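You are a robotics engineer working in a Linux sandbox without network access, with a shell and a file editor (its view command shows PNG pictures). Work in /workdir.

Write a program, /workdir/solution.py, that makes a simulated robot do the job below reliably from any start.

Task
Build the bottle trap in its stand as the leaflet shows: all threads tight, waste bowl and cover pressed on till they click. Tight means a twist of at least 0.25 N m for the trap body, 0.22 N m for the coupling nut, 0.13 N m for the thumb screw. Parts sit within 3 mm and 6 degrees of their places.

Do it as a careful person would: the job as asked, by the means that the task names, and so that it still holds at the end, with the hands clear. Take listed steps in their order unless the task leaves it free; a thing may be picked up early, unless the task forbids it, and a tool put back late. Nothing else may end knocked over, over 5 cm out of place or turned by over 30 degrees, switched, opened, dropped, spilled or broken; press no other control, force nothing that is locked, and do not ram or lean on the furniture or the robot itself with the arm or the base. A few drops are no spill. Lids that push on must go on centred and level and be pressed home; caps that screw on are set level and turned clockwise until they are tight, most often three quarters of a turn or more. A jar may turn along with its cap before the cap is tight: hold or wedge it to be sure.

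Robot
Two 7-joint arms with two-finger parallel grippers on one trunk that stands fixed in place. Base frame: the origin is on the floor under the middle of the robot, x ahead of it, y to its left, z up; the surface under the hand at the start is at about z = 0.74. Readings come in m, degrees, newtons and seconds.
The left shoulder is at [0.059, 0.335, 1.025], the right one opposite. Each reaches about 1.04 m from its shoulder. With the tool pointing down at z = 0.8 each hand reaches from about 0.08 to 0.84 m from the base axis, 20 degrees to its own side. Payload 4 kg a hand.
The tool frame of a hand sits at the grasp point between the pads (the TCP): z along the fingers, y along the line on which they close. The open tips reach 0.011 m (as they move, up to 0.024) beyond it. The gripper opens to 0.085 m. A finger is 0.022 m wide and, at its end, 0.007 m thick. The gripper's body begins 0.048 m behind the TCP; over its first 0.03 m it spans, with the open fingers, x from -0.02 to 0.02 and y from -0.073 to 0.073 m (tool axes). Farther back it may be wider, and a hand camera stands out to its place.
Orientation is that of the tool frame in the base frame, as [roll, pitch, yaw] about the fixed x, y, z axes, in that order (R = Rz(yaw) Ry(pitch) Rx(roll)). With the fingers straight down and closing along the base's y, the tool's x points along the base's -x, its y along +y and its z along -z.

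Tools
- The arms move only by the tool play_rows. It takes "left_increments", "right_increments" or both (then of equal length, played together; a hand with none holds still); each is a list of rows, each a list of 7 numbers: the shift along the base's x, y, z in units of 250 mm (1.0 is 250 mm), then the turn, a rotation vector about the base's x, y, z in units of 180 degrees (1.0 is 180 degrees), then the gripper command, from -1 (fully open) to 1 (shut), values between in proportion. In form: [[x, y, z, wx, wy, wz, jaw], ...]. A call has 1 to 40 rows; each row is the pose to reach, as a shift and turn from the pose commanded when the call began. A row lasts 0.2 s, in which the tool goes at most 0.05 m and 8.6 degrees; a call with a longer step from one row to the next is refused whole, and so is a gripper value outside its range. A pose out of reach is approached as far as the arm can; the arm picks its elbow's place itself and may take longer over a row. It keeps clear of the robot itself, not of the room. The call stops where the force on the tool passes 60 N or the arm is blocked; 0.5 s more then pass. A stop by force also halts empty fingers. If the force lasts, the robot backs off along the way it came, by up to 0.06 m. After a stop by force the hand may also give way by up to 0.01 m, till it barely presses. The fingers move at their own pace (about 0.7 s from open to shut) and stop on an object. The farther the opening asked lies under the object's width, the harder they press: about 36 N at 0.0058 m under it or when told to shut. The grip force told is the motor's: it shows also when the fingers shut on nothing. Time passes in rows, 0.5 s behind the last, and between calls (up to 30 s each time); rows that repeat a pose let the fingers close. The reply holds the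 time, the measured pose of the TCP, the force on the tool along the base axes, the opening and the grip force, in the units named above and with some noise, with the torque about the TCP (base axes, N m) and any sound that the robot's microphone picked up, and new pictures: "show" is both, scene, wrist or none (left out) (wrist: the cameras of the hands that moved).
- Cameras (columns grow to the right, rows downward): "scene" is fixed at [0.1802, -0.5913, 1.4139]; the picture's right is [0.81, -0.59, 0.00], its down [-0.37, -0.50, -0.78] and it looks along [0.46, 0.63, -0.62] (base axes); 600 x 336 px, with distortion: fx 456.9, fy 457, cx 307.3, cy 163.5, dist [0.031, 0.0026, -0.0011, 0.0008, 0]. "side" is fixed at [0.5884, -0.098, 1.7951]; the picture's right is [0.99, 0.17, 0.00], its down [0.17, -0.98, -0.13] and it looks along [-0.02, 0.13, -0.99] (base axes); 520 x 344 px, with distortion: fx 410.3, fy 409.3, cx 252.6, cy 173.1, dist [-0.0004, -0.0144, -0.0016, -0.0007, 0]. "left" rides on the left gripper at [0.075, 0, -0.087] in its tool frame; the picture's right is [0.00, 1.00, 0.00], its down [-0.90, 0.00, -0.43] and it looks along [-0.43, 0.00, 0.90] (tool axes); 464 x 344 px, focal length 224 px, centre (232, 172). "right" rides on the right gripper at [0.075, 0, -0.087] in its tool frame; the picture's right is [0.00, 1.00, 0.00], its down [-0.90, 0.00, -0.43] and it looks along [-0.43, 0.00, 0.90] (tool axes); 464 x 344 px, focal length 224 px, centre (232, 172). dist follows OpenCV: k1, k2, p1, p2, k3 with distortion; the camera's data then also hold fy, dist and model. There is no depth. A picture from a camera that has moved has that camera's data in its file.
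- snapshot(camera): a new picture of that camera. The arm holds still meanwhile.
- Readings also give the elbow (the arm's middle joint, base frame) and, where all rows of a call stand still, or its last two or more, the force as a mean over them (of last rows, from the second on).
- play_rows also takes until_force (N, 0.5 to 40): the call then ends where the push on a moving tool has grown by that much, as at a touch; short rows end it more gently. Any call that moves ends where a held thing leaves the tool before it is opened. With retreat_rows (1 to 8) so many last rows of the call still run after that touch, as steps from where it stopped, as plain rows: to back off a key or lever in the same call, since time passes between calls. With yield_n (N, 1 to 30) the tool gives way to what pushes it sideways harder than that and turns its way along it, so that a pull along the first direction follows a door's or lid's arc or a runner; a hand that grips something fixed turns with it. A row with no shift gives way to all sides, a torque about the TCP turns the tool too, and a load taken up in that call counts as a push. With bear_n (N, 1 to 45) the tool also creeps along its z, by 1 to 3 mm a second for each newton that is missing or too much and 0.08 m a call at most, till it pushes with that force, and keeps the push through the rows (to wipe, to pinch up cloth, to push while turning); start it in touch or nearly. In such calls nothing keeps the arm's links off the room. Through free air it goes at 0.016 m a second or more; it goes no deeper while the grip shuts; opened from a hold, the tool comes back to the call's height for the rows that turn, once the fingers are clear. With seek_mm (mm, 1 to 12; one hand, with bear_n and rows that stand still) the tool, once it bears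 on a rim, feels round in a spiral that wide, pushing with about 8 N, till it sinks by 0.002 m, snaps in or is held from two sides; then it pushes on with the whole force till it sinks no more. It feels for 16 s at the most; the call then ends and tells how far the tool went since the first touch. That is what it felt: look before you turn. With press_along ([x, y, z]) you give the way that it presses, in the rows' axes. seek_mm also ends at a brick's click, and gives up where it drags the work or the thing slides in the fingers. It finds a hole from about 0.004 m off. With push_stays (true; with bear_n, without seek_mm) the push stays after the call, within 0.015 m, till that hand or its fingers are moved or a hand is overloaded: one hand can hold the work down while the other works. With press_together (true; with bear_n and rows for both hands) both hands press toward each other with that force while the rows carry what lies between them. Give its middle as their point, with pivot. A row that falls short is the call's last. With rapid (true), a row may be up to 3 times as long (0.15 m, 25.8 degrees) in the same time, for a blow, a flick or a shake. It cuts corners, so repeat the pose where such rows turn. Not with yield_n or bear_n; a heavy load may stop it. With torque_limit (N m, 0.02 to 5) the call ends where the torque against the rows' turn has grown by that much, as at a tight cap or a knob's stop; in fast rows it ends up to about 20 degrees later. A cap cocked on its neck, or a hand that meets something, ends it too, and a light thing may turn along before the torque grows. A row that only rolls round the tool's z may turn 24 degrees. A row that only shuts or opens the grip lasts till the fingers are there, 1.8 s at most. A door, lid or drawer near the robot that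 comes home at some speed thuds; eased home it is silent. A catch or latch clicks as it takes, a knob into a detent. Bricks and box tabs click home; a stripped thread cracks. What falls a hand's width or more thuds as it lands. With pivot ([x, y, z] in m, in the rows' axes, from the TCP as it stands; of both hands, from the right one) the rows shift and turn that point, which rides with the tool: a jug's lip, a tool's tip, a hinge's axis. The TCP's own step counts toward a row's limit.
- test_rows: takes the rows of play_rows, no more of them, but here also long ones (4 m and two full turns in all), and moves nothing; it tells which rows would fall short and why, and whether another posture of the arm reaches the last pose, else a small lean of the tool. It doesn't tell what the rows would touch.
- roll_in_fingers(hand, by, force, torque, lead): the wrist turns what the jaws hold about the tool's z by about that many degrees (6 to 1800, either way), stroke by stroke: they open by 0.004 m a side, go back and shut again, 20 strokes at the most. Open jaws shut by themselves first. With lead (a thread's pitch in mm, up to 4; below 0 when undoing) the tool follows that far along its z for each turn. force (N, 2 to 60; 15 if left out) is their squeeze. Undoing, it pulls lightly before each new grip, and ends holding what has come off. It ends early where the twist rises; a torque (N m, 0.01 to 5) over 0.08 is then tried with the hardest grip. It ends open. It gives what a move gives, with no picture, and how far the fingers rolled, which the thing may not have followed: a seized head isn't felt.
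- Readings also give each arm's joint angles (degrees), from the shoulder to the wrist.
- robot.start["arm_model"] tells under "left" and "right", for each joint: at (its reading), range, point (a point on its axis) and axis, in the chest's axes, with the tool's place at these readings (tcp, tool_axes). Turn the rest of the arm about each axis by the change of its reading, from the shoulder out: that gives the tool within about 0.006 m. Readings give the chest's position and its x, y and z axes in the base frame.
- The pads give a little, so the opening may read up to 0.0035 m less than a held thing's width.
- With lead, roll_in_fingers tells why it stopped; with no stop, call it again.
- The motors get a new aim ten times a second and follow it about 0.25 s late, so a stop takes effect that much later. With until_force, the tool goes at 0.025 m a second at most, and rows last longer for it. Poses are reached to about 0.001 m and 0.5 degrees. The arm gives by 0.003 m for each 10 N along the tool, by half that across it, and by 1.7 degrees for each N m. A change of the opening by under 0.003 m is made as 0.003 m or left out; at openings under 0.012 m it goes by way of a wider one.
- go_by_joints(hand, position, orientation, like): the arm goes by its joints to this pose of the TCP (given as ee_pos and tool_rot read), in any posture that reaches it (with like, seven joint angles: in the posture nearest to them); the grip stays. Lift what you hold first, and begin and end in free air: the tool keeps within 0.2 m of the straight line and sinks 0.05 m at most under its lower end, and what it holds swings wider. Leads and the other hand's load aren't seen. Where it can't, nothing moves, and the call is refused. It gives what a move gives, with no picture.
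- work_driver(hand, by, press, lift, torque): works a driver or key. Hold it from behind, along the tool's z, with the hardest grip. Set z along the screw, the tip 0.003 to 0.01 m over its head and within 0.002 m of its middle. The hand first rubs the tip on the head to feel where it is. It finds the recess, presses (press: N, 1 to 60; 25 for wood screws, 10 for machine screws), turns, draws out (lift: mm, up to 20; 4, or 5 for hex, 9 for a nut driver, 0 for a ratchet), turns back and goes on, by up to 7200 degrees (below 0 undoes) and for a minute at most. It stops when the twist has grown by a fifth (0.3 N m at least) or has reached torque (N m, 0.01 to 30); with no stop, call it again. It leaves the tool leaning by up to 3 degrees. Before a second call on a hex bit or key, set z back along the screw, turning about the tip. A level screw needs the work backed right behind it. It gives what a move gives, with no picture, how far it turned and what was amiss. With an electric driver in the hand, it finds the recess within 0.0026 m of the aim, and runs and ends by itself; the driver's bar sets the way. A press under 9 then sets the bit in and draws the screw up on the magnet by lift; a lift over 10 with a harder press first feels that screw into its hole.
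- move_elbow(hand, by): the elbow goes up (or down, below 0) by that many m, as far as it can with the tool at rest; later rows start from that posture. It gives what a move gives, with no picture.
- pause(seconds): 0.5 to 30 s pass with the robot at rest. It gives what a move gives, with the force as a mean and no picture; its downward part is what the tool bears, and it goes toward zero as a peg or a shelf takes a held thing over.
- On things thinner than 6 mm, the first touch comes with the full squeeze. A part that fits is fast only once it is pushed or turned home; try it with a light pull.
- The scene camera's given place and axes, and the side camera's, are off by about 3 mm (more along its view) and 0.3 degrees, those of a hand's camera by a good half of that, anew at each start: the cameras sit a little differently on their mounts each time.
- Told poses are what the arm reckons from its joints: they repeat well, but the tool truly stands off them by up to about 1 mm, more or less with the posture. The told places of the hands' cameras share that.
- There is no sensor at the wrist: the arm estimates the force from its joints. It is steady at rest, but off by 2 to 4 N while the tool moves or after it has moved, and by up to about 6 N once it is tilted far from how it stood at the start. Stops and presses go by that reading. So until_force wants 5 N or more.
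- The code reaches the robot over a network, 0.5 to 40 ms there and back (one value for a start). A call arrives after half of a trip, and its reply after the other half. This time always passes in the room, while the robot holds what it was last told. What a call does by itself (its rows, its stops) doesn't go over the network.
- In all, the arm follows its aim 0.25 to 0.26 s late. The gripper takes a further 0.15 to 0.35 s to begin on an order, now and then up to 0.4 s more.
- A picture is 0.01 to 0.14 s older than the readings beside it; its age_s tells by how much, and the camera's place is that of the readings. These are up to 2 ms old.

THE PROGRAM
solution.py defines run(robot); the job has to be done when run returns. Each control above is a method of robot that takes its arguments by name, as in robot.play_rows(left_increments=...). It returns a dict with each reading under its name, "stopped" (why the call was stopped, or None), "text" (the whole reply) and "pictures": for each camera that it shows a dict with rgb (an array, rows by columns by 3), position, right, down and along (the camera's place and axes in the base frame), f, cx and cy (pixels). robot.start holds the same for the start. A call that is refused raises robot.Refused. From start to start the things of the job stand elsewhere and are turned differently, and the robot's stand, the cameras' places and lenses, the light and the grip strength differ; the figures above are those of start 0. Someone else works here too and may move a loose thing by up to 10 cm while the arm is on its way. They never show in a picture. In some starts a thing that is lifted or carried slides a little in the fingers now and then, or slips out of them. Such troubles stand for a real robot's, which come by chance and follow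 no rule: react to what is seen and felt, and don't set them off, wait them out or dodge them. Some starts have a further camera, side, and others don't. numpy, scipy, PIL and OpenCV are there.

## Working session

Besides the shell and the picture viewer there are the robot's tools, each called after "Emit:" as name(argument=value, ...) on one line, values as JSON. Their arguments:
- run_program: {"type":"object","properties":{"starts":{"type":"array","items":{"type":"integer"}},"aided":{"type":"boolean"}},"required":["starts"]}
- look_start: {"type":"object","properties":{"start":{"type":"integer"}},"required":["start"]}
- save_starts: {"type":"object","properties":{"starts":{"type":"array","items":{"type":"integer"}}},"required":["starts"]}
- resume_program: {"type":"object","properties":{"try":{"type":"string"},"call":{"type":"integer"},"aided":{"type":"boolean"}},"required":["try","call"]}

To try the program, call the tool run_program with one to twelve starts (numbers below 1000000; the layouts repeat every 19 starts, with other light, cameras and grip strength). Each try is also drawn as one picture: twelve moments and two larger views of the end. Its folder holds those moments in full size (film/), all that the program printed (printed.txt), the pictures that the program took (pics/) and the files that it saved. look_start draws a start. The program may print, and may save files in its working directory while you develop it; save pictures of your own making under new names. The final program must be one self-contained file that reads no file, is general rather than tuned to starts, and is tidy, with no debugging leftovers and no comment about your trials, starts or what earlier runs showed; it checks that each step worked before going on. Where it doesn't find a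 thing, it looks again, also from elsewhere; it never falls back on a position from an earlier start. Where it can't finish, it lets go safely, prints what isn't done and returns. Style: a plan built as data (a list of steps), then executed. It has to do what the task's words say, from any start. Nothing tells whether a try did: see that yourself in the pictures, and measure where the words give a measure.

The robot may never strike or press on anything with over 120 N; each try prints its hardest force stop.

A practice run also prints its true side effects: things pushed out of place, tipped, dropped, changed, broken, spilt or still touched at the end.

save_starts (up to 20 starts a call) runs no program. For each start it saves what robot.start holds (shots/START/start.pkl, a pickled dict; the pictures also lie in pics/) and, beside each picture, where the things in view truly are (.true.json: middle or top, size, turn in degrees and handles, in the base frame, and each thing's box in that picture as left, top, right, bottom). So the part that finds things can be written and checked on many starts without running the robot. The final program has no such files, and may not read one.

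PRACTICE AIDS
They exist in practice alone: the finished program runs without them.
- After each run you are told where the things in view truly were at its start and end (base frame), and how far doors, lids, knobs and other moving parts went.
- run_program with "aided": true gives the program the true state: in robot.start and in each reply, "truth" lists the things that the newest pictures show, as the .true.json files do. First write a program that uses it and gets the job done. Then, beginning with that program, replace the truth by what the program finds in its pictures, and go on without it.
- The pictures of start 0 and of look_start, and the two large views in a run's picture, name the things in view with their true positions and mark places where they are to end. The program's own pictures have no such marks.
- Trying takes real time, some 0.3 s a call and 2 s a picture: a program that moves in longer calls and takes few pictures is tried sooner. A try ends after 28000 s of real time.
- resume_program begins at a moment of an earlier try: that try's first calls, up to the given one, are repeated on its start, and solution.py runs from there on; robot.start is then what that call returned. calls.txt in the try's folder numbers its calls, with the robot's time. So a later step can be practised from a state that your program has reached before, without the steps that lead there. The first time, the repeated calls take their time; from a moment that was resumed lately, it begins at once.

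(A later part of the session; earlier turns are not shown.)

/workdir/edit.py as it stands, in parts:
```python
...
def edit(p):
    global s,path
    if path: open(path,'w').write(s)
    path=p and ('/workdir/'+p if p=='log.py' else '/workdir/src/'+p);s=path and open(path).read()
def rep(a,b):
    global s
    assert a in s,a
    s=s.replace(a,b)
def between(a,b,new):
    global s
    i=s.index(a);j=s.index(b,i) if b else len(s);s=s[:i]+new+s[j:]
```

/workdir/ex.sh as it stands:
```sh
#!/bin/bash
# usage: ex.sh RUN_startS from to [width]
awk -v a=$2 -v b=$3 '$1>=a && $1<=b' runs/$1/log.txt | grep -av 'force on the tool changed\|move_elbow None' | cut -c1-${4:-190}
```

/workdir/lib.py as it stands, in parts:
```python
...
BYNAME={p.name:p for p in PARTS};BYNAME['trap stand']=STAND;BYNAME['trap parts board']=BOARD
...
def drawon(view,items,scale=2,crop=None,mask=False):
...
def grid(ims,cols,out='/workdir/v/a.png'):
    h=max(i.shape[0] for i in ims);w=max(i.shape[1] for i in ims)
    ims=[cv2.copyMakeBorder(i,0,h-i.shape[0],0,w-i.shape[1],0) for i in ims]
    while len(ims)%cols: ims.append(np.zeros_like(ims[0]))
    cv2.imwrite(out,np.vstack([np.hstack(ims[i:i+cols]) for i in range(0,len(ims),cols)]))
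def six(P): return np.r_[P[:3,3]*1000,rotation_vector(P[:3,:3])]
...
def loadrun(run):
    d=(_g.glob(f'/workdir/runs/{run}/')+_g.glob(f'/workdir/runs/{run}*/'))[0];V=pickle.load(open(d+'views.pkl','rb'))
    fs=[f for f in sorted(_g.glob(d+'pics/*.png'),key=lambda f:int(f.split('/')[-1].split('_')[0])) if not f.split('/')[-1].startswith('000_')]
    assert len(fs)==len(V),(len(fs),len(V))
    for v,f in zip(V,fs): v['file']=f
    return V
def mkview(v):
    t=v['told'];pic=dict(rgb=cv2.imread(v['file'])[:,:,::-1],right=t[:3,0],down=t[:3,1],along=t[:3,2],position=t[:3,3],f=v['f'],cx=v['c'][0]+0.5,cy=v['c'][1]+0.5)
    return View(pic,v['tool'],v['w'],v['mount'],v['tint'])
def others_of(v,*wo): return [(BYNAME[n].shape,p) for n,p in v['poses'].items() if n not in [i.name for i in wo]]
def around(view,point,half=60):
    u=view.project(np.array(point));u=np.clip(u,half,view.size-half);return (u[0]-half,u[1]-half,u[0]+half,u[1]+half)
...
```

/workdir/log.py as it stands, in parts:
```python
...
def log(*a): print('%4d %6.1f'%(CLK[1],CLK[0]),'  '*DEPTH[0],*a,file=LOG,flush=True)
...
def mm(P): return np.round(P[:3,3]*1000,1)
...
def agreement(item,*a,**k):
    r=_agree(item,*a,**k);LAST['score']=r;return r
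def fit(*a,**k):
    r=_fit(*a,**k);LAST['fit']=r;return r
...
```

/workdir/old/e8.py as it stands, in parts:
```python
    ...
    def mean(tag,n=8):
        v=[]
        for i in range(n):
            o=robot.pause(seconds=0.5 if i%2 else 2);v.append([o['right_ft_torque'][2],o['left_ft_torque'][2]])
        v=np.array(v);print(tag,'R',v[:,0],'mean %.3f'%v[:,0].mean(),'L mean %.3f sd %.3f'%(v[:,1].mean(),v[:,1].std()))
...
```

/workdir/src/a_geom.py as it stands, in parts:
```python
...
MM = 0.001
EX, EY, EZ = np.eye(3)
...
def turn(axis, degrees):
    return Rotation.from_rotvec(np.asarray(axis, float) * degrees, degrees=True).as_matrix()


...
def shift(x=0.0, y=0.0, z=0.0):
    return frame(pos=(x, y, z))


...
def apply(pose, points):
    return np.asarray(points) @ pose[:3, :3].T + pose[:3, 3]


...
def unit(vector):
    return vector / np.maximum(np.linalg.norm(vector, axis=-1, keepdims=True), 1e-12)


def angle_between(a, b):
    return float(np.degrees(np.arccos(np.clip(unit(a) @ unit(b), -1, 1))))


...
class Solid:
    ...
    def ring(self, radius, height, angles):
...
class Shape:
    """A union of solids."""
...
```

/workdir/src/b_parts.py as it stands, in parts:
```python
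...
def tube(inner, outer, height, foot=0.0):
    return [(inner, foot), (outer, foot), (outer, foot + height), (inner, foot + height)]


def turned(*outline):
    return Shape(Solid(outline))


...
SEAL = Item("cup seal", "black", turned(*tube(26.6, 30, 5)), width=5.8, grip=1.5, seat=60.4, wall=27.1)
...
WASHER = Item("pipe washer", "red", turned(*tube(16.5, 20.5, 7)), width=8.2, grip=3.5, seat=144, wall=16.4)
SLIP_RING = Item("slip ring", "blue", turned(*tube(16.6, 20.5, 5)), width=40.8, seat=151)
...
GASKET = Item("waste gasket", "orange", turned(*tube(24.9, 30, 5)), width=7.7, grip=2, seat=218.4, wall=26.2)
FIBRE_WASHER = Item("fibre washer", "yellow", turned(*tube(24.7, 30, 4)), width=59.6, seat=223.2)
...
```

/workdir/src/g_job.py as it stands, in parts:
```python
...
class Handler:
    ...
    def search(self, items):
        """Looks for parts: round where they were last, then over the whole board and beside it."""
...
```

```bash
cd /workdir && ./ex.sh 058_start11 100 126 | tail -8; cat > /tmp/q.py <<'E'
from lib import *
ims=[]
for run,call in (('058_start10',501),('058_start11',1013),('058_start11',132)):
    V=loadrun(run);i=[k for k,v in enumerate(V) if v['call']==call][0];v=V[i];view=mkview(v);it=BYNAME[v['held']]
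    P0=view.tool@v['in_hand'];P1=view.tool@V[i+1]['in_hand']
    c=around(view,apply(P0,it.shape.middle),75)
    print(run,six(v['in_hand']),six(V[i+1]['in_hand']),agreement(it,P0,[view]),agreement(it,P1,[view]))
    ims+=[drawon(view,[],3,c),drawon(view,[(it.shape,P0)],3,c),drawon(view,[(it.shape,P1)],3,c)]
grid(ims,3)
E
PYTHONPATH=. python3 /tmp/q.py
```

```text
 112  193.7      grip: r [513.3 -10.  818.3] F[1.6 0.1 0.7] T[ 0.05  0.37 -0.01] w 44.4 g 36
 116  198.2    check_held: in hand [ 0.9  0.6 59.1] axis [  0.15  -0.03 -57.3 ] | [590.2 -76.5 848.9] yaw -14.9 tilt 0.2 TRUE [589. -76.] yaw 83.0 tilt 0 z [0.846, 0.895]
 116  198.2    find_tower: shown 0.61 stand 0.80 yaw 0.1/-90.0 | trap cup 0.78 [636.7 -49.8 775.8] yaw 60.3 tilt 0.0 TRUE [636. -49.] yaw -150.0 tilt 0 z [0.776, 0.834]
 126  210.6    feel: True r [635.4 -49.1 857.3] F[-2.5  0.5  1.5] T[-0.06 -0.08 -0.02] w 44.4 g 35 goal [635.5 -49.9 849.8] foot 798.2Traceback (most recent call last):
  File "/tmp/q.py", line 1, in <module>
    from lib import *
  File "/workdir/lib.py", line 2, in <module>
    for _f in sorted(_g.glob('/workdir/src/*.py')): exec(compile(open(_f).read(),_f,'exec'))
                                                    ~~~~^^^^^^^^^^^^^^^^^^^^^^^^^^^^^^^^^^^^
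  File "/workdir/src/a_geom.py", line 6, in <module>
    import cv2
ModuleNotFoundError: No module named 'cv2'
```

View /workdir/v/a.png

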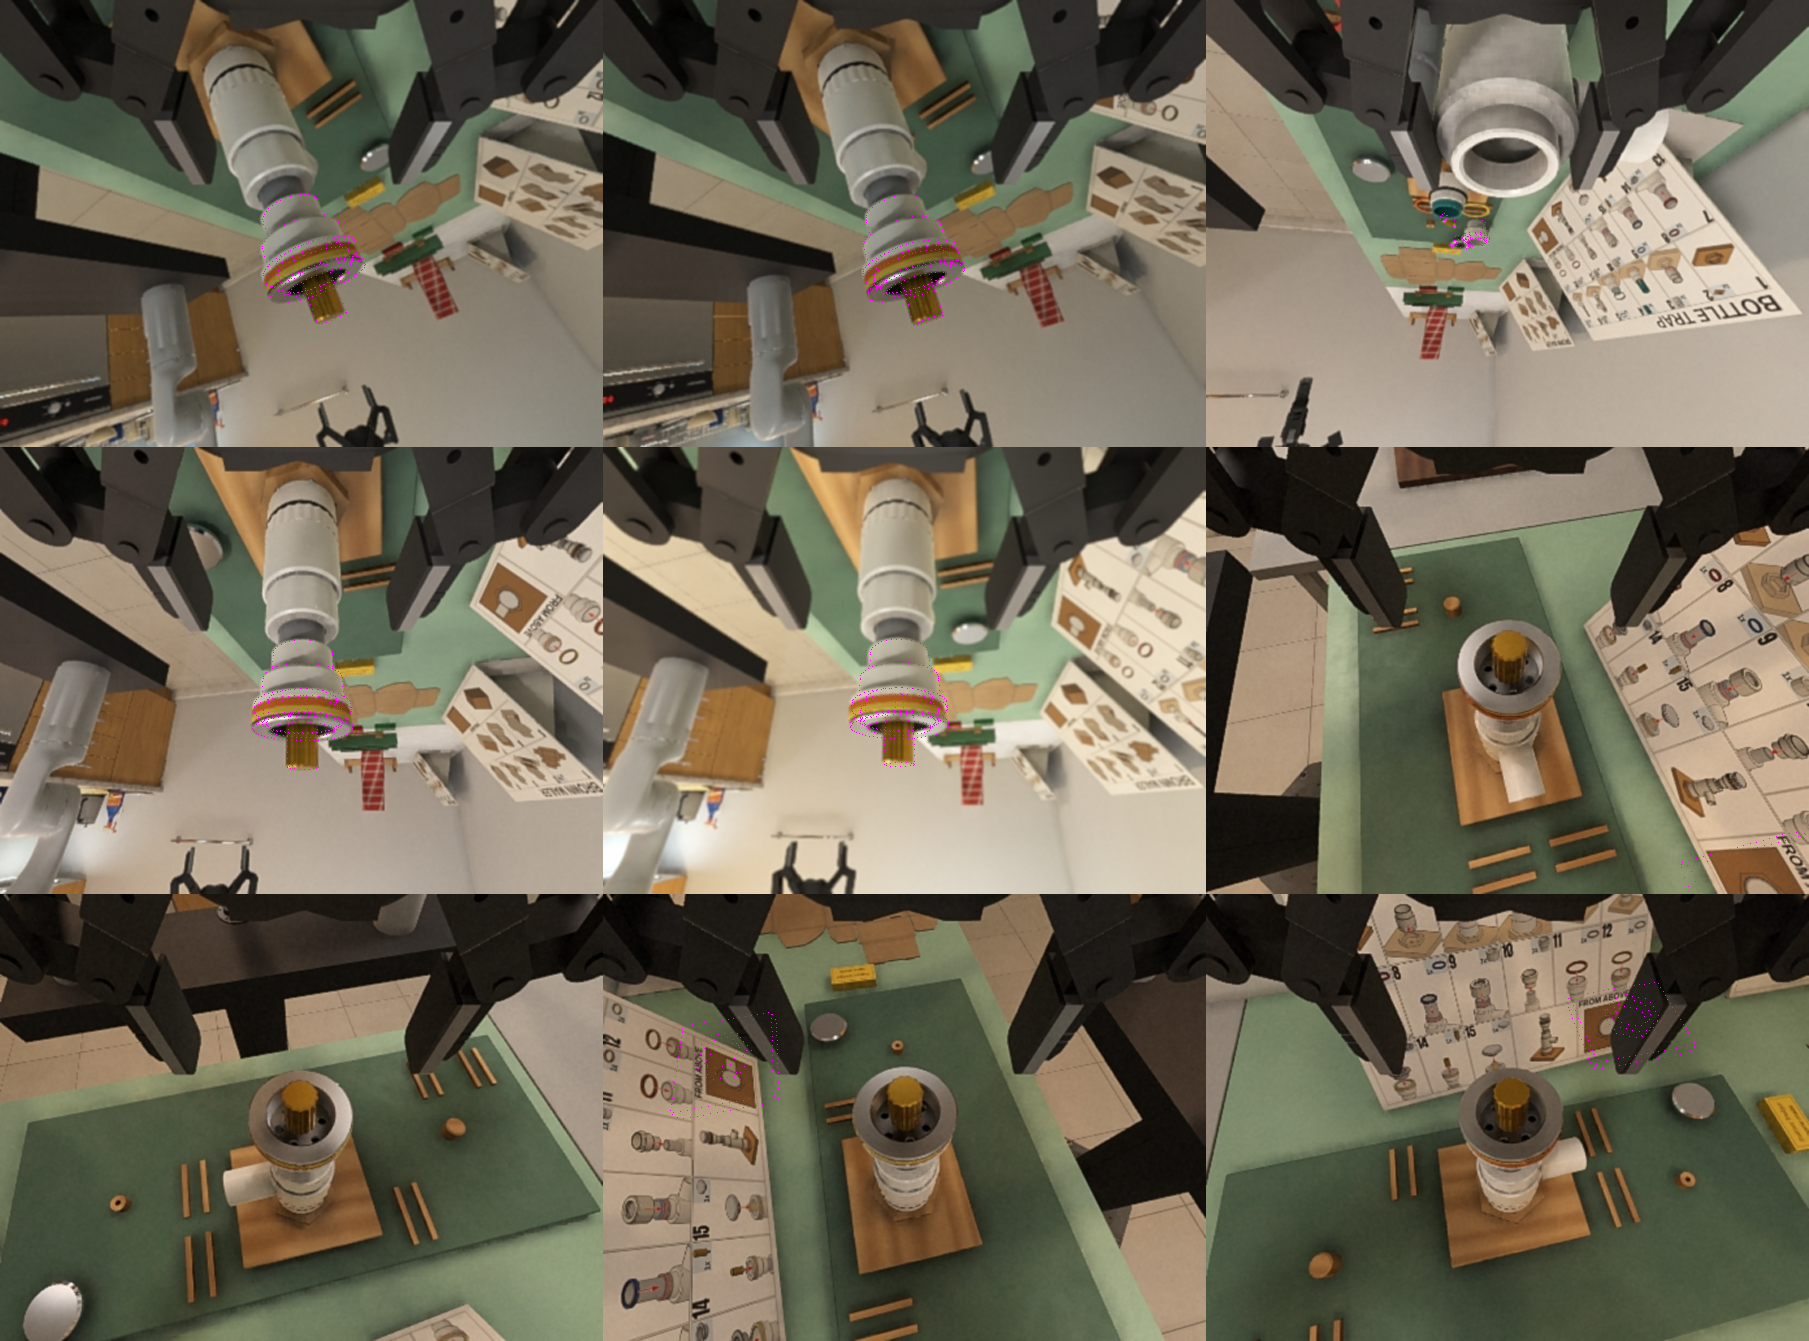

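```bash
cd /workdir && cp /tmp/q.py q.py && python3 q.py
```

```text
Traceback (most recent call last):
  File "/workdir/q.py", line 4, in <module>
    V=loadrun(run);i=[k for k,v in enumerate(V) if v['call']==call][0];v=V[i];view=mkview(v);it=BYNAME[v['held']]
  File "/workdir/lib.py", line 43, in loadrun
    assert len(fs)==len(V),(len(fs),len(V))
           ^^^^^^^^^^^^^^^
AssertionError: (114, 105)
```

```bash
cd /workdir && sed -i "s/if not f.split('\/')\[-1\].startswith('000_')\]/if not f.split('\/')[-1].startswith('000_') and 'scene' not in f]/" lib.py && python3 q.py
```

```text
058_start10 [ -0.071 -16.388  27.575 166.183 -68.678   0.076] [  -4.554  -16.356   28.91  -156.134   63.821  -19.325] [0.448] [0.703]
058_start11 [   0.202   26.204   26.1   -127.111 -127.105    0.611] [ -2.305  26.58   23.671 122.345 121.812   5.936] [0.497] [0.634]
058_start11 [  0.88    0.556  59.073 166.269  68.745   0.195] [  0.664   0.244  59.085 166.19   68.712   0.517] [0.723] [0.735]
```

View /workdir/v/a.png

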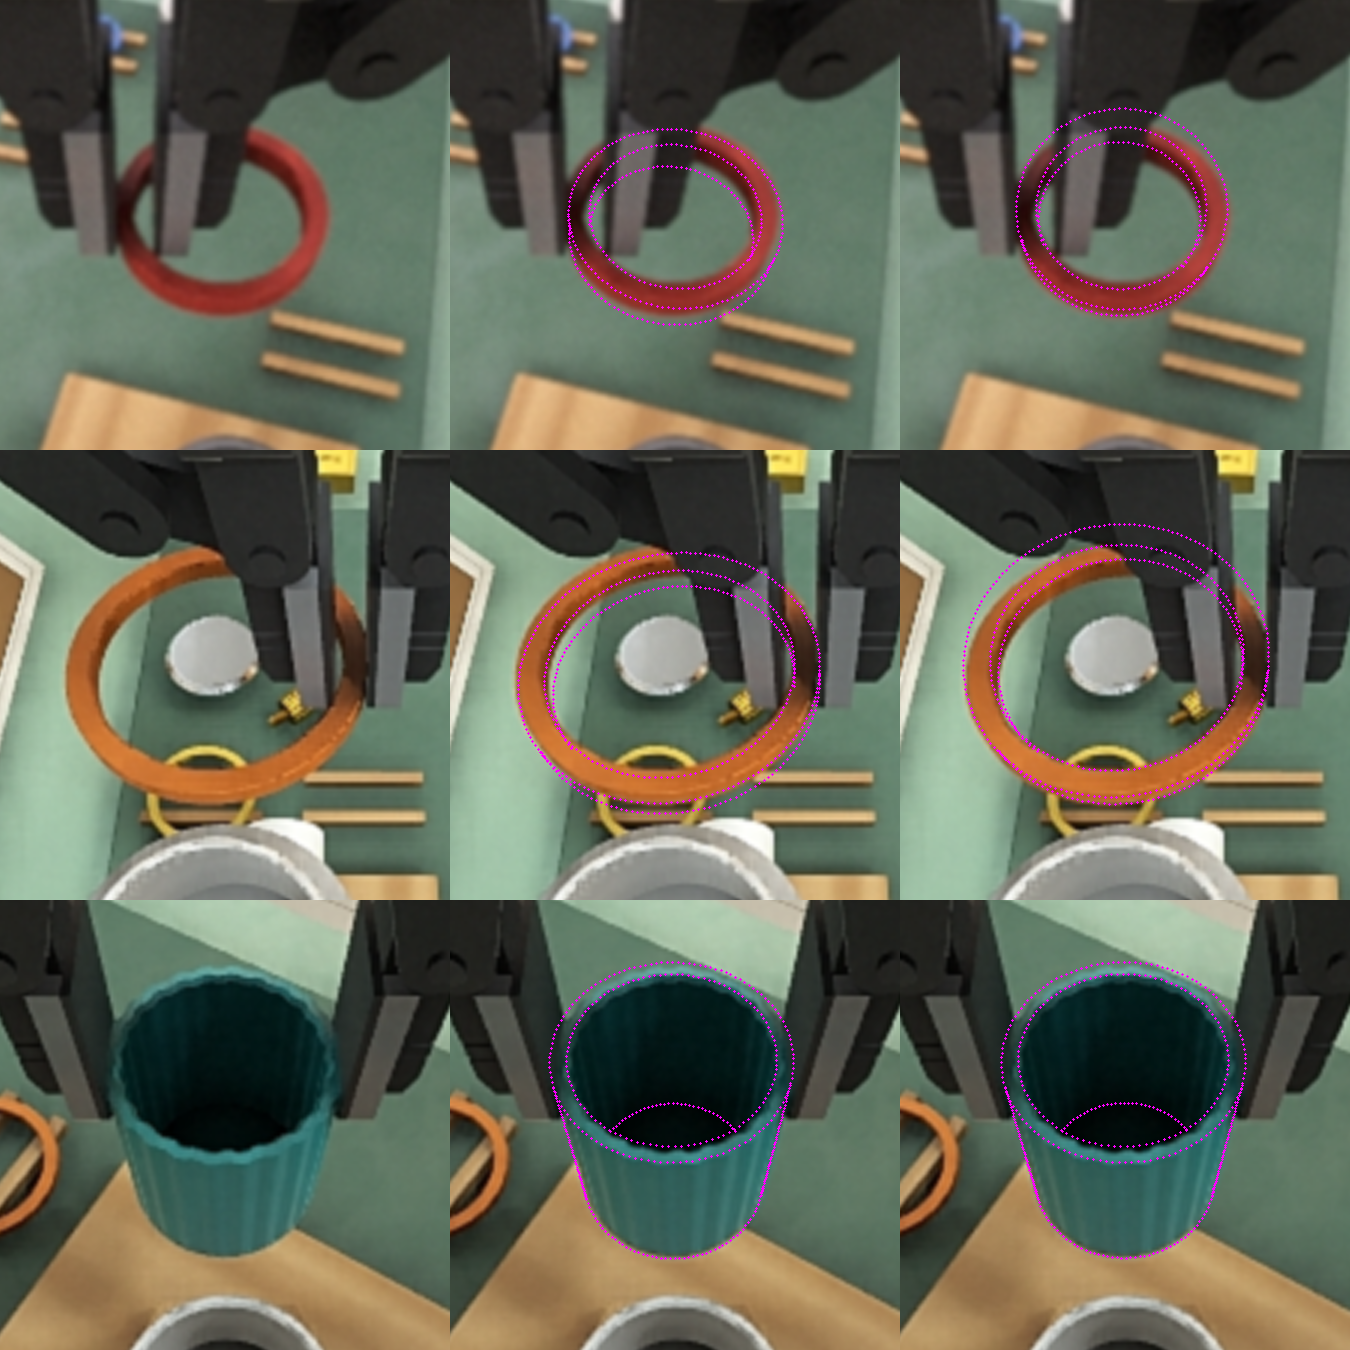

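```bash
cd /workdir && sed -n '/^class Solid/,/^class Box/p' src/a_geom.py; cat > q.py <<'E'
import re,glob
for f in sorted(glob.glob('runs/05[1-8]_start*/log.txt')):
    cur=None
    for l in open(f,errors='ignore'):
        m=re.search(r' pick (.*?) (left|right) pitch (\d+)',l)
        if m: cur=m.group(1);first=True
        m=re.search(r'check_held: in hand \[(.*?)\] axis \[(.*?)\] \| \[(.*?)\] yaw \S+ tilt (\S+) TRUE \[(.*?)\] yaw \S+ tilt (\S+) z \[(.*?),',l)
        if m and cur and first:
            first=False
            p=[float(x) for x in m.group(3).split()];t=[float(x) for x in m.group(5).split()];et,tt=float(m.group(4)),float(m.group(6));dz=p[2]-1000*float(m.group(7))
            if max(et,tt)<30 and (max(et,tt)>3.5 or abs(dz)>2.2): print(f[5:16],l.split()[0],cur,'est tilt',et,'true',tt,'dxy %.1f %.1f dz %.1f'%(p[0]-t[0],p[1]-t[1],dz))
E
python3 q.py
```

```text
class Solid:
    """A turned solid, or a regular prism, from its counter-clockwise (radius, height) outline in mm."""

    CELL = 0.25 * MM

    def __init__(self, outline, sides=0, pose=np.eye(4)):
        self.outline = np.array(outline, float) * MM
        self.sides, self.pose, self.to_local = sides, pose, np.linalg.inv(pose)
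        cells = np.round(self.outline / self.CELL).astype(np.int32) + 8
        cells[cells[:, 0] == 8, 0] = 0
        section = np.zeros(cells.max(0)[::-1] + 8, np.uint8)
        cv2.fillPoly(section, [cells], 1)
        self.section = cv2.erode(section, np.ones((4, 4), np.uint8)).astype(bool)

    def contains(self, points):
        x, y, z = np.moveaxis(apply(self.to_local, points), -1, 0)
        radius = np.hypot(x, y)
        if self.sides:
            step = 2 * np.pi / self.sides
            radius = radius * np.cos((np.arctan2(y, x) + step / 2) % step - step / 2)
        rows, cols = self.section.shape
        return self.section[np.clip((z / self.CELL + 8.5).astype(int), 0, rows - 1),
                            np.minimum((radius / self.CELL + 8.5).astype(int), cols - 1)]

    def ring(self, radius, height, angles):
        if self.sides:
            step = 2 * np.pi / self.sides
            facing = np.round(angles / step) * step
            radius = radius / np.cos(angles - facing)
        else:
            facing = angles
        flat = np.zeros_like(angles)
        return (np.stack([radius * np.cos(angles), radius * np.sin(angles), flat + height], -1),
                np.stack([-np.sin(facing), np.cos(facing), flat], -1))

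    def edges(self, eye, spacing):
        """Points and tangents of the creases and of the outline as seen from the eye."""
        ex, ey, ez = apply(self.to_local, eye)
        found = []
        for (r0, z0), (r1, z1) in zip(self.outline, np.roll(self.outline, -1, 0)):
            if r0 > 0:
                count = max(8, int(2 * np.pi * r0 / spacing))
                found.append(self.ring(r0, z0, (np.arange(count) + 0.5) * 2 * np.pi / count))
            if z1 - z0 < 2.4 * MM or min(r0, r1) <= 0:
                continue
            if self.sides:
                angles = (np.arange(self.sides) + 0.5) * 2 * np.pi / self.sides
            else:
                cosine = (r0 + (r1 - r0) / (z1 - z0) * (ez - z0)) / max(np.hypot(ex, ey), 1e-9)
                if abs(cosine) >= 1:
                    continue
                angles = np.arctan2(ey, ex) + np.arccos(cosine) * np.array([-1, 1])
            count = max(1, int((z1 - z0) / spacing))
            share = (np.arange(count)[:, None] + 0.5) / count
            for low, high in zip(self.ring(r0, z0, angles)[0], self.ring(r1, z1, angles)[0]):
                found.append((low + share * (high - low), np.tile(unit(high - low), (count, 1))))
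        points, tangents = (np.concatenate(column) for column in zip(*found))
        return apply(self.pose, points), tangents @ self.pose[:3, :3].T

    def surface(self, spacing):
        points = []
        for start, end in zip(self.outline, np.roll(self.outline, -1, 0)):
            count = max(1, int(round(np.linalg.norm(end - start) / spacing)))
            for radius, height in start + (end - start) * np.arange(count)[:, None] / count:
                around = max(1, int(np.ceil(2 * np.pi * radius / spacing)))
                points.append(self.ring(radius, height, np.arange(around) * 2 * np.pi / around)[0])
        return apply(self.pose, np.concatenate(points))


class Box:
055_start3/ 151 cup seal est tilt 1.3 true 6.0 dxy -0.4 0.5 dz 0.9
055_start3/ 1090 thumb screw est tilt 0.2 true 2.0 dxy 1.0 0.2 dz -15.0
055_start4/ 171 cup seal est tilt 7.7 true 8.0 dxy -1.9 -1.1 dz 2.2
055_start4/ 973 thumb screw est tilt 0.3 true 1.0 dxy -0.4 -0.4 dz -2.9
055_start5/ 146 cup seal est tilt 4.0 true 1.0 dxy 1.2 2.2 dz -1.9
055_start6/ 147 cup seal est tilt 2.2 true 2.0 dxy 0.1 0.2 dz 2.8
055_start6/ 489 pipe washer est tilt 3.4 true 4.0 dxy -0.5 1.7 dz 1.0
055_start6/ 784 waste gasket est tilt 9.1 true 1.0 dxy -0.4 4.7 dz -3.7
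055_start6/ 1355 waste cover est tilt 0.2 true 1.0 dxy -0.8 -0.3 dz 3.5
055_start9/ 935 thumb screw est tilt 0.2 true 1.0 dxy 1.0 0.3 dz -10.0
056_start3/ 1125 thumb screw est tilt 0.2 true 1.0 dxy -0.3 1.7 dz -3.6
058_start0/ 204 cup seal est tilt 0.2 true 5.0 dxy 0.5 -0.4 dz 1.6
058_start0/ 962 thumb screw est tilt 0.1 true 1.0 dxy -0.1 -1.6 dz -2.7
058_start10 75 trap cup est tilt 0.3 true 0.0 dxy 0.8 0.3 dz 2.3
058_start10 182 cup seal est tilt 3.7 true 0.0 dxy 0.2 4.0 dz -3.8
058_start10 501 pipe washer est tilt 16.9 true 2.0 dxy 0.0 4.4 dz -0.7
058_start10 832 waste gasket est tilt 15.7 true 0.0 dxy -0.7 4.1 dz 0.6
058_start11 116 hair sieve est tilt 0.2 true 0.0 dxy 1.2 -0.5 dz 2.9
058_start11 1013 waste gasket est tilt 8.4 true 1.0 dxy 1.5 -1.7 dz 2.9
058_start11 1184 thumb screw est tilt 0.1 true 0.0 dxy 1.6 -0.4 dz -2.7
058_start2/ 165 cup seal est tilt 2.0 true 0.0 dxy 0.2 1.8 dz -4.0
058_start2/ 813 waste gasket est tilt 16.6 true 3.0 dxy -0.7 5.0 dz -4.4
058_start2/ 981 thumb screw est tilt 0.2 true 1.0 dxy -0.4 1.2 dz 2.6
058_start7/ 71 trap cup est tilt 0.2 true 1.0 dxy 3.8 -0.7 dz 6.1
058_start7/ 152 cup seal est tilt 0.9 true 4.0 dxy 0.2 1.1 dz -2.3
058_start8/ 285 trap body est tilt 0.4 true 1.0 dxy -4.6 0.4 dz -9.9
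058_start8/ 521 pipe washer est tilt 3.7 true 0.0 dxy 1.1 -1.1 dz 0.2
```

```bash
cd /workdir && cat > held.py <<'E'
from lib import *
import glob
def truth_mid(v,it):
    t=v['truth'][it.name];c=np.array(t['centre'])
    return c,t
def cases(pat='05[3-9]_start*'):
    out=[]
    for d in sorted(glob.glob('runs/'+pat)):
        run=d.split('/')[1]
        if run.startswith('057'): continue
        try: V=loadrun(run)
        except Exception as e: continue
        prev=None
        for i,v in enumerate(V):
            if v['held'] and prev!=v['held']: out.append((run,v,V[i+1] if i+1<len(V) and V[i+1]['held']==v['held'] else None))
            prev=v['held']
    return out
def centre_of(it,P):
    c=it.shape.cloud;m=(c.min(0)+c.max(0))/2
    return apply(P,m)
if __name__=='__main__':
  for run,v,nx in cases():
    it=BYNAME[v['held']];c,t=truth_mid(v,it);P=v['tool']@v['in_hand']
    d=(c-centre_of(it,P))*1000;dt=t['tilt']-angle_between(P[:3,2],EZ)
    if np.linalg.norm(d)>2.6 or abs(dt)>3: print(run,v['call'],'%-14s'%it.name,'world',np.round(d,1),'tool',np.round(d@v['tool'][:3,:3],1),'dtilt %.0f'%dt,'pitch %.0f'%angle_between(v['tool'][:3,2],-EZ))
E
python3 held.py
```

```text
055_start1 72 trap cup       world [2.2 3.2 0.6] tool [ 3.5 -1.7 -0.5] dtilt -0 pitch 1
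055_start1 153 hair sieve     world [-5.6 -0.8  0.2] tool [-4.5  3.5 -0.2] dtilt -0 pitch 0
055_start1 194 trap body      world [-3.8 -1.  -0.2] tool [-3.   2.5  0.2] dtilt -0 pitch 0
055_start1 232 dip pipe       world [-5.7 -3.1  0.4] tool [-5.7  3.1 -0.4] dtilt -0 pitch 0
055_start1 277 trap body      world [-3.5 -0.4  0.6] tool [-1.9  3.  -0.6] dtilt -0 pitch 0
055_start1 315 trap body      world [-5.3 -1.1  0.2] tool [-4.6  2.8 -0.2] dtilt -0 pitch 0
055_start1 359 trap body      world [-4.3 -3.3 -0.1] tool [-4.8  2.5  0. ] dtilt -0 pitch 0
055_start1 444 dip pipe       world [-6.7 -2.9 -0.3] tool [-6.4  3.5  0.3] dtilt -0 pitch 0
055_start1 480 dip pipe       world [-7.  -0.9 -0. ] tool [-6.1  3.5 -0. ] dtilt -0 pitch 0
055_start1 523 dip pipe       world [-5.2 -4.4  0.3] tool [-6.6  1.8 -0.3] dtilt -0 pitch 0
055_start1 567 dip pipe       world [-4.4 -0.9  0. ] tool [-2.9  3.4 -0. ] dtilt -0 pitch 1
055_start1 602 dip pipe       world [-7.  -3.  -0.4] tool [-7.   3.   0.4] dtilt -0 pitch 0
055_start1 648 dip pipe       world [-4.8 -3.  -0.1] tool [-4.7  3.2  0.1] dtilt 1 pitch 0
055_start1 725 trap body      world [-4.2 -1.9  0.3] tool [-3.2  3.3 -0.4] dtilt -0 pitch 0
055_start1 770 coupling nut   world [-5.7 -3.5 -0.3] tool [-5.7  3.4  0.2] dtilt -0 pitch 0
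055_start1 814 coupling nut   world [-6.9 -3.  -0.2] tool [-6.8  3.1  0.2] dtilt -0 pitch 0
055_start1 854 coupling nut   world [-5.4 -4.8 -0.3] tool [-7.   1.9  0.3] dtilt -0 pitch 0
055_start1 899 coupling nut   world [-7.6 -2.3  0.9] tool [-7.5  2.7 -1. ] dtilt -0 pitch 1
055_start1 944 coupling nut   world [-4.3 -1.1 -0.5] tool [-2.8  3.5  0.5] dtilt -0 pitch 0
055_start3 151 cup seal       world [ 0.4 -0.7  2. ] tool [ 0.7 -0.4 -2. ] dtilt 6 pitch 0
055_start3 1596 waste cover    world [ 0.4  2.9 -0.6] tool [ 2.7 -1.1  0.6] dtilt -0 pitch 0
055_start4 171 cup seal       world [-0.2 -0.3  2.6] tool [-0.3  0.1 -2.5] dtilt 8 pitch 0
055_start4 973 thumb screw    world [0.  0.6 3.2] tool [ 2.4 -0.4 -2.2] dtilt 1 pitch 40
055_start5 233 trap body      world [ 1.8  2.4 -2.6] tool [ 3.1  2.4 -0.3] dtilt 2 pitch 60
055_start6 489 pipe washer    world [-0.9 -0.5  1.6] tool [ 0.   1.  -1.6] dtilt 4 pitch 0
055_start9 238 trap body      world [ 0.6 -3.3 -0.1] tool [ 3.1 -1.3  0.2] dtilt -0 pitch 1
055_start9 481 slip ring      world [ 2.2 -2.8 -0.3] tool [3.3 1.3 0.5] dtilt -0 pitch 3
055_start9 935 thumb screw    world [-0.6  0.9  2.7] tool [ 2.1 -1.  -1.8] dtilt 1 pitch 40
056_start3 1082 thumb screw    world [-0.7  2.5  0.4] tool [ 2.4  1.  -0.4] dtilt -0 pitch 0
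056_start3 1125 thumb screw    world [-0.  -1.7  2.9] tool [ 2.2  1.6 -2. ] dtilt 1 pitch 40
056_start9 212 trap body      world [ 0.3 -2.9 -0.1] tool [ 2.8 -0.9  0.1] dtilt -0 pitch 0
056_start9 490 slip ring      world [ 1.7 -1.9 -0.5] tool [2.4 0.8 0.7] dtilt -0 pitch 3
056_start9 1005 thumb screw    world [-0.5  1.7  2.1] tool [ 2.3 -1.3 -0.8] dtilt -0 pitch 40
058_start0 204 cup seal       world [-0.1 -0.3  2.1] tool [-0.2  0.2 -2.1] dtilt 5 pitch 0
058_start0 962 thumb screw    world [-0.4  1.9  1.8] tool [ 1.3 -1.9 -1.3] dtilt 1 pitch 40
058_start11 1184 thumb screw    world [-1.7  0.4  1.9] tool [ 0.4 -0.4 -2.6] dtilt -0 pitch 50
058_start2 981 thumb screw    world [ 0.4 -1.  -3.2] tool [-1.8  1.   2.7] dtilt 1 pitch 40
058_start7 71 trap cup       world [-1.3 -1.1 -7.3] tool [-0.5  1.6  7.3] dtilt 1 pitch 0
058_start7 152 cup seal       world [-0.7 -0.6  0.9] tool [ 0.4  0.8 -0.9] dtilt 4 pitch 0
058_start7 241 trap body      world [-1.5 -2.3 -0.2] tool [2.7 0.3 0.1] dtilt -0 pitch 0
```

```bash
cd /workdir && cp -r src src_bak5 && sed -n '/^class Box/,$p' src/a_geom.py; cat edit.py
```

```text
class Box:
    """A box between two corners given in mm."""

    def __init__(self, low, high):
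        self.low, self.high = np.array(low, float) * MM, np.array(high, float) * MM

    def contains(self, points):
        return np.all((points > self.low + 0.3 * MM) & (points < self.high - 0.3 * MM), -1)

    def edges(self, eye, spacing):
        points, tangents = [], []
        for axis in range(3):
            count = max(1, int((self.high - self.low)[axis] / spacing))
            for corner in itertools.product(*[(self.low[i], self.high[i]) if i != axis else (0,) for i in range(3)]):
                along = self.low[axis] + (self.high - self.low)[axis] * (np.arange(count) + 0.5) / count
                points.append(np.array(corner) + along[:, None] * np.eye(3)[axis])
                tangents.append(np.tile(np.eye(3)[axis], (count, 1)))
        return np.concatenate(points), np.concatenate(tangents)

    def surface(self, spacing):
        ticks = [np.linspace(a, b, int(np.ceil((b - a) / spacing)) + 1) for a, b in zip(self.low, self.high)]
        points = np.stack(np.meshgrid(*ticks), -1).reshape(-1, 3)
        return points[~self.contains(points)]


class Shape:
    """A union of solids."""

    def __init__(self, *solids):
        self.solids = solids
        self.cloud = np.concatenate([solid.surface(4 * MM) for solid in solids])
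        self.middle = (self.cloud.min(0) + self.cloud.max(0)) / 2
        self.reach = np.linalg.norm(self.cloud - self.middle, axis=1).max()
        self.samples = self.cloud[np.linspace(0, len(self.cloud) - 1, 97).astype(int)]

    def contains(self, points):
        return np.any([solid.contains(points) for solid in self.solids], 0)

    def hides(self, points, eye, step=1.0 * MM):
        """Which points lie behind this shape as seen from the eye, all in the shape's frame."""
        hidden = np.zeros(len(points), bool)
        rays = unit(eye - points)
        nearest = np.sum((self.middle - points) * rays, 1)
        chord = self.reach ** 2 - np.sum((self.middle - points) ** 2, 1) + nearest ** 2
        close = (chord > 0) & (nearest + np.sqrt(np.abs(chord)) > 0)
        if close.any():
            first = np.maximum(nearest - np.sqrt(np.abs(chord)), 0.6 * MM)[close]
            length = (nearest + np.sqrt(np.abs(chord)))[close] - first
            travel = first[:, None] + np.arange(0, max(length.max(), step), step)
            samples = points[close, None] + travel[..., None] * rays[close, None]
            hidden[close] = self.contains(samples.astype(np.float32)).any(1)
        return hidden

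    def visible_edges(self, eye, spacing):
        points, tangents = (np.concatenate(column) for column in zip(*[s.edges(eye, spacing) for s in self.solids]))
        seen = ~self.hides(points, eye)
        return points[seen], tangents[seen]

    def settled(self, down):
        """The pose in which the shape comes to rest at height 0 when it is set down this way round."""
        arms, basis = self.cloud - self.cloud.mean(0), np.eye(3)[np.abs(down) < 0.5]
        if not down[2]:
            lean = optimize.minimize(lambda lean: (arms @ unit(down + lean @ basis)).max(), [0, 0], method="Nelder-Mead",
                                     options={"initial_simplex": [[0.05, 0.05], [-0.05, 0.05], [0, -0.05]]}).x
            down = unit(down + lean @ basis)
        rot = turn(unit(np.cross(down, -EZ)) if down[2] < 1 else EX, angle_between(down, -EZ))
        return frame(rot, -EZ * (self.cloud @ rot[2]).min())
s=None;path=None
def edit(p):
    global s,path
    if path: open(path,'w').write(s)
    path=p and ('/workdir/'+p if p=='log.py' else '/workdir/src/'+p);s=path and open(path).read()
def rep(a,b):
    global s
    assert a in s,a
    s=s.replace(a,b)
def between(a,b,new):
    global s
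    i=s.index(a);j=s.index(b,i) if b else len(s);s=s[:i]+new+s[j:]
```

```bash
cd /workdir && cat > q.py <<'E'
from edit import *
edit('a_geom.py')
rep('''class Box:
''','''class Hoop(Solid):
    """A ring with a rounded section, from its radii and its height in mm."""

    def __init__(self, inner, outer, height):
        middle, half = np.array([[outer + inner, height], [outer - inner, height]]) / 2
        super().__init__([middle + half * turn(EZ, angle)[:2, 0] for angle in range(0, 360, 45)])
        self.middle, self.half = middle * MM, half * MM

    def edges(self, eye, spacing):
        angles = np.linspace(0, 2 * np.pi, max(8, int(2 * np.pi * self.middle[0] / spacing)), endpoint=False)
        sight = np.c_[eye[0] * np.cos(angles) + eye[1] * np.sin(angles), 0 * angles + eye[2]] - self.middle
        grazed = self.half * unit(sight / self.half)[:, ::-1] * (1, -1)
        return self.ring(*np.concatenate([self.middle + grazed, self.middle - grazed]).T, np.tile(angles, 2))


class Box:
''')
edit(None)
E
python3 q.py; cat > q2.py <<'E'
from held import *
import sys
C=cases('05[568]_start*')
def views_of(it):
    out=[]
    for run,v,nx in C:
        if v['held']==it.name and run!='055_start1' and v['truth'][it.name]['tilt']<3: out.append((mkview(v),v['tool']@v['in_hand'],v))
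    return out[:7]
for it,d0 in ((SEAL,(26.6,30,5)),(WASHER,(16.5,20.5,7)),(GASKET,(24.9,30,5)),(FIBRE_WASHER,(24.7,30,4)),(SLIP_RING,(16.6,20.5,5))):
    W=views_of(it)
    def sc(kind,d):
        sh=Shape(Hoop(*d)) if kind else turned(*tube(*d));i2=replace(it,shape=sh);r=[]
        for view,P,v in W:
            P=P@shift(z=(d0[2]-d[2])/2*MM)
            F=fit(sh,P,[view],(1,1,1,1,1,1));r.append(agreement(i2,F,[view])[0])
        return np.mean(r)
    for kind in (0,1):
        d=np.array(d0,float);best=sc(kind,d);s0=best
        for st in (1,0.5,0.25):
            for _ in range(3):
                ch=False
                for k in range(3):
                    for sg in (1,-1):
                        e=d.copy();e[k]+=sg*st*(1.5 if k==2 else 1)
                        if e[1]-e[0]<1.5 or e[2]<1.5: continue
                        s=sc(kind,e)
                        if s>best: best,d,ch=s,e,True
                if not ch: break
        print(it.name,len(W),'hoop' if kind else 'tube','%.3f -> %.3f'%(s0,best),d,flush=True)
E
time python3 q2.py
```

```text
cup seal 7 tube 0.510 -> 0.559 [27.1   30.     3.875]
cup seal 7 hoop 0.644 -> 0.688 [26.85  30.     3.875]
pipe washer 7 tube 0.617 -> 0.637 [17.  20.5  7. ]
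pipe washer 7 hoop 0.675 -> 0.733 [17.    20.75  11.125]
waste gasket 7 tube 0.536 -> 0.657 [25.15  29.25   3.875]
waste gasket 7 hoop 0.664 -> 0.688 [24.15  30.     3.875]
fibre washer 7 tube 0.680 -> 0.773 [24.95  29.75   2.125]
fibre washer 7 hoop 0.804 -> 0.826 [24.7 30.   5.5]
slip ring 7 tube 0.669 -> 0.711 [16.6   20.75   3.125]
slip ring 7 hoop 0.716 -> 0.819 [16.6   20.5    7.625]
real	0m42.474s
user	0m42.441s
sys	0m0.172s
```

```bash
cd /workdir && cat > q.py <<'E'
from edit import *
edit('a_geom.py')
between('class Hoop','class Box:','''class Hoop(Solid):
    """A ring from its radii and its height in mm; its section is round (roundness 1) or nearer to a rectangle (0)."""

    def __init__(self, inner, outer, height, roundness):
        self.middle, self.half = np.array([[outer + inner, height], [outer - inner, height]]) / 2
        self.roundness = roundness
        super().__init__(self.farthest(np.array([turn(EZ, angle)[:2, 0] for angle in range(0, 360, 45)])))

    def farthest(self, directions):
        """The points of the section that lie farthest out in these directions."""
        along = unit(directions * self.half)
        return self.middle + self.half * np.sign(along.round(6)) * np.abs(along) ** self.roundness

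    def edges(self, eye, spacing):
        angles = np.linspace(0, 2 * np.pi, max(8, int(2 * np.pi * self.middle[0] * MM / spacing)), endpoint=False)
        sight = np.c_[eye[0] * np.cos(angles) + eye[1] * np.sin(angles), 0 * angles + eye[2]] / MM - self.middle
        normals = sight[:, ::-1] * (1, -1)
        return self.ring(*self.farthest(np.concatenate([normals, -normals])).T * MM, np.tile(angles, 2))


''')
edit(None)
E
python3 q.py; cat > q2.py <<'E'
from held import *
import sys
C=cases('05[568]_start*')
def views_of(it):
    out=[];out2=[]
    for run,v,nx in C:
        if v['held']==it.name and run!='055_start1' and v['truth'][it.name]['tilt']<3:
            out.append((mkview(v),v['tool']@v['in_hand'],[]))
            V=loadrun(run);i=[k for k,u in enumerate(V) if u['call']==v['call']][0];u=V[i-1]
            if it.name in u['poses']: out2.append((mkview(u),u['poses'][it.name],others_of(u,it)))
    return out[:8],out2[:8]
for it,d0 in ((SEAL,(26.6,30,5)),(WASHER,(16.5,20.5,7)),(GASKET,(24.9,30,5)),(FIBRE_WASHER,(24.7,30,4)),(SLIP_RING,(16.6,20.5,5))):
    WW=views_of(it)
    def sc(sh):
        i2=replace(it,shape=sh)
        return np.array([np.mean([agreement(i2,fit(sh,P,[view],(1,1,1,1,1,1) if k==0 else (2,2,.5,.3,.3,1),o),[view],o)[0] for view,P,o in W]) for k,W in enumerate(WW)])
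    print(it.name,'tube',sc(it.shape),*[(r,sc(Shape(Hoop(*d0,r)))) for r in (0.15,0.3,0.5,0.75,1,1.3)],flush=True)
E
time python3 q2.py | sed 's/array//g'
```

```text
cup seal tube [0.502 0.511] (0.15, ([0.61 , 0.573])) (0.3, ([0.621, 0.58 ])) (0.5, ([0.644, 0.587])) (0.75, ([0.655, 0.586])) (1, ([0.666, 0.584])) (1.3, ([0.662, 0.567]))
pipe washer tube [0.606 0.746] (0.15, ([0.715, 0.792])) (0.3, ([0.726, 0.803])) (0.5, ([0.73 , 0.796])) (0.75, ([0.724, 0.786])) (1, ([0.688, 0.778])) (1.3, ([0.631, 0.769]))
waste gasket tube [0.539 0.691] (0.15, ([0.663, 0.768])) (0.3, ([0.681, 0.785])) (0.5, ([0.694, 0.788])) (0.75, ([0.696, 0.783])) (1, ([0.661, 0.789])) (1.3, ([0.626, 0.796]))
fibre washer tube [0.684 0.821] (0.15, ([0.794, 0.854])) (0.3, ([0.804, 0.86 ])) (0.5, ([0.817, 0.866])) (0.75, ([0.825, 0.866])) (1, ([0.803, 0.863])) (1.3, ([0.764, 0.86 ]))
slip ring tube [0.626 0.774] (0.15, ([0.787, 0.816])) (0.3, ([0.793, 0.825])) (0.5, ([0.798, 0.841])) (0.75, ([0.762, 0.846])) (1, ([0.719, 0.847])) (1.3, ([0.653, 0.848]))
real	0m15.308s
user	0m15.113s
sys	0m0.356s
```

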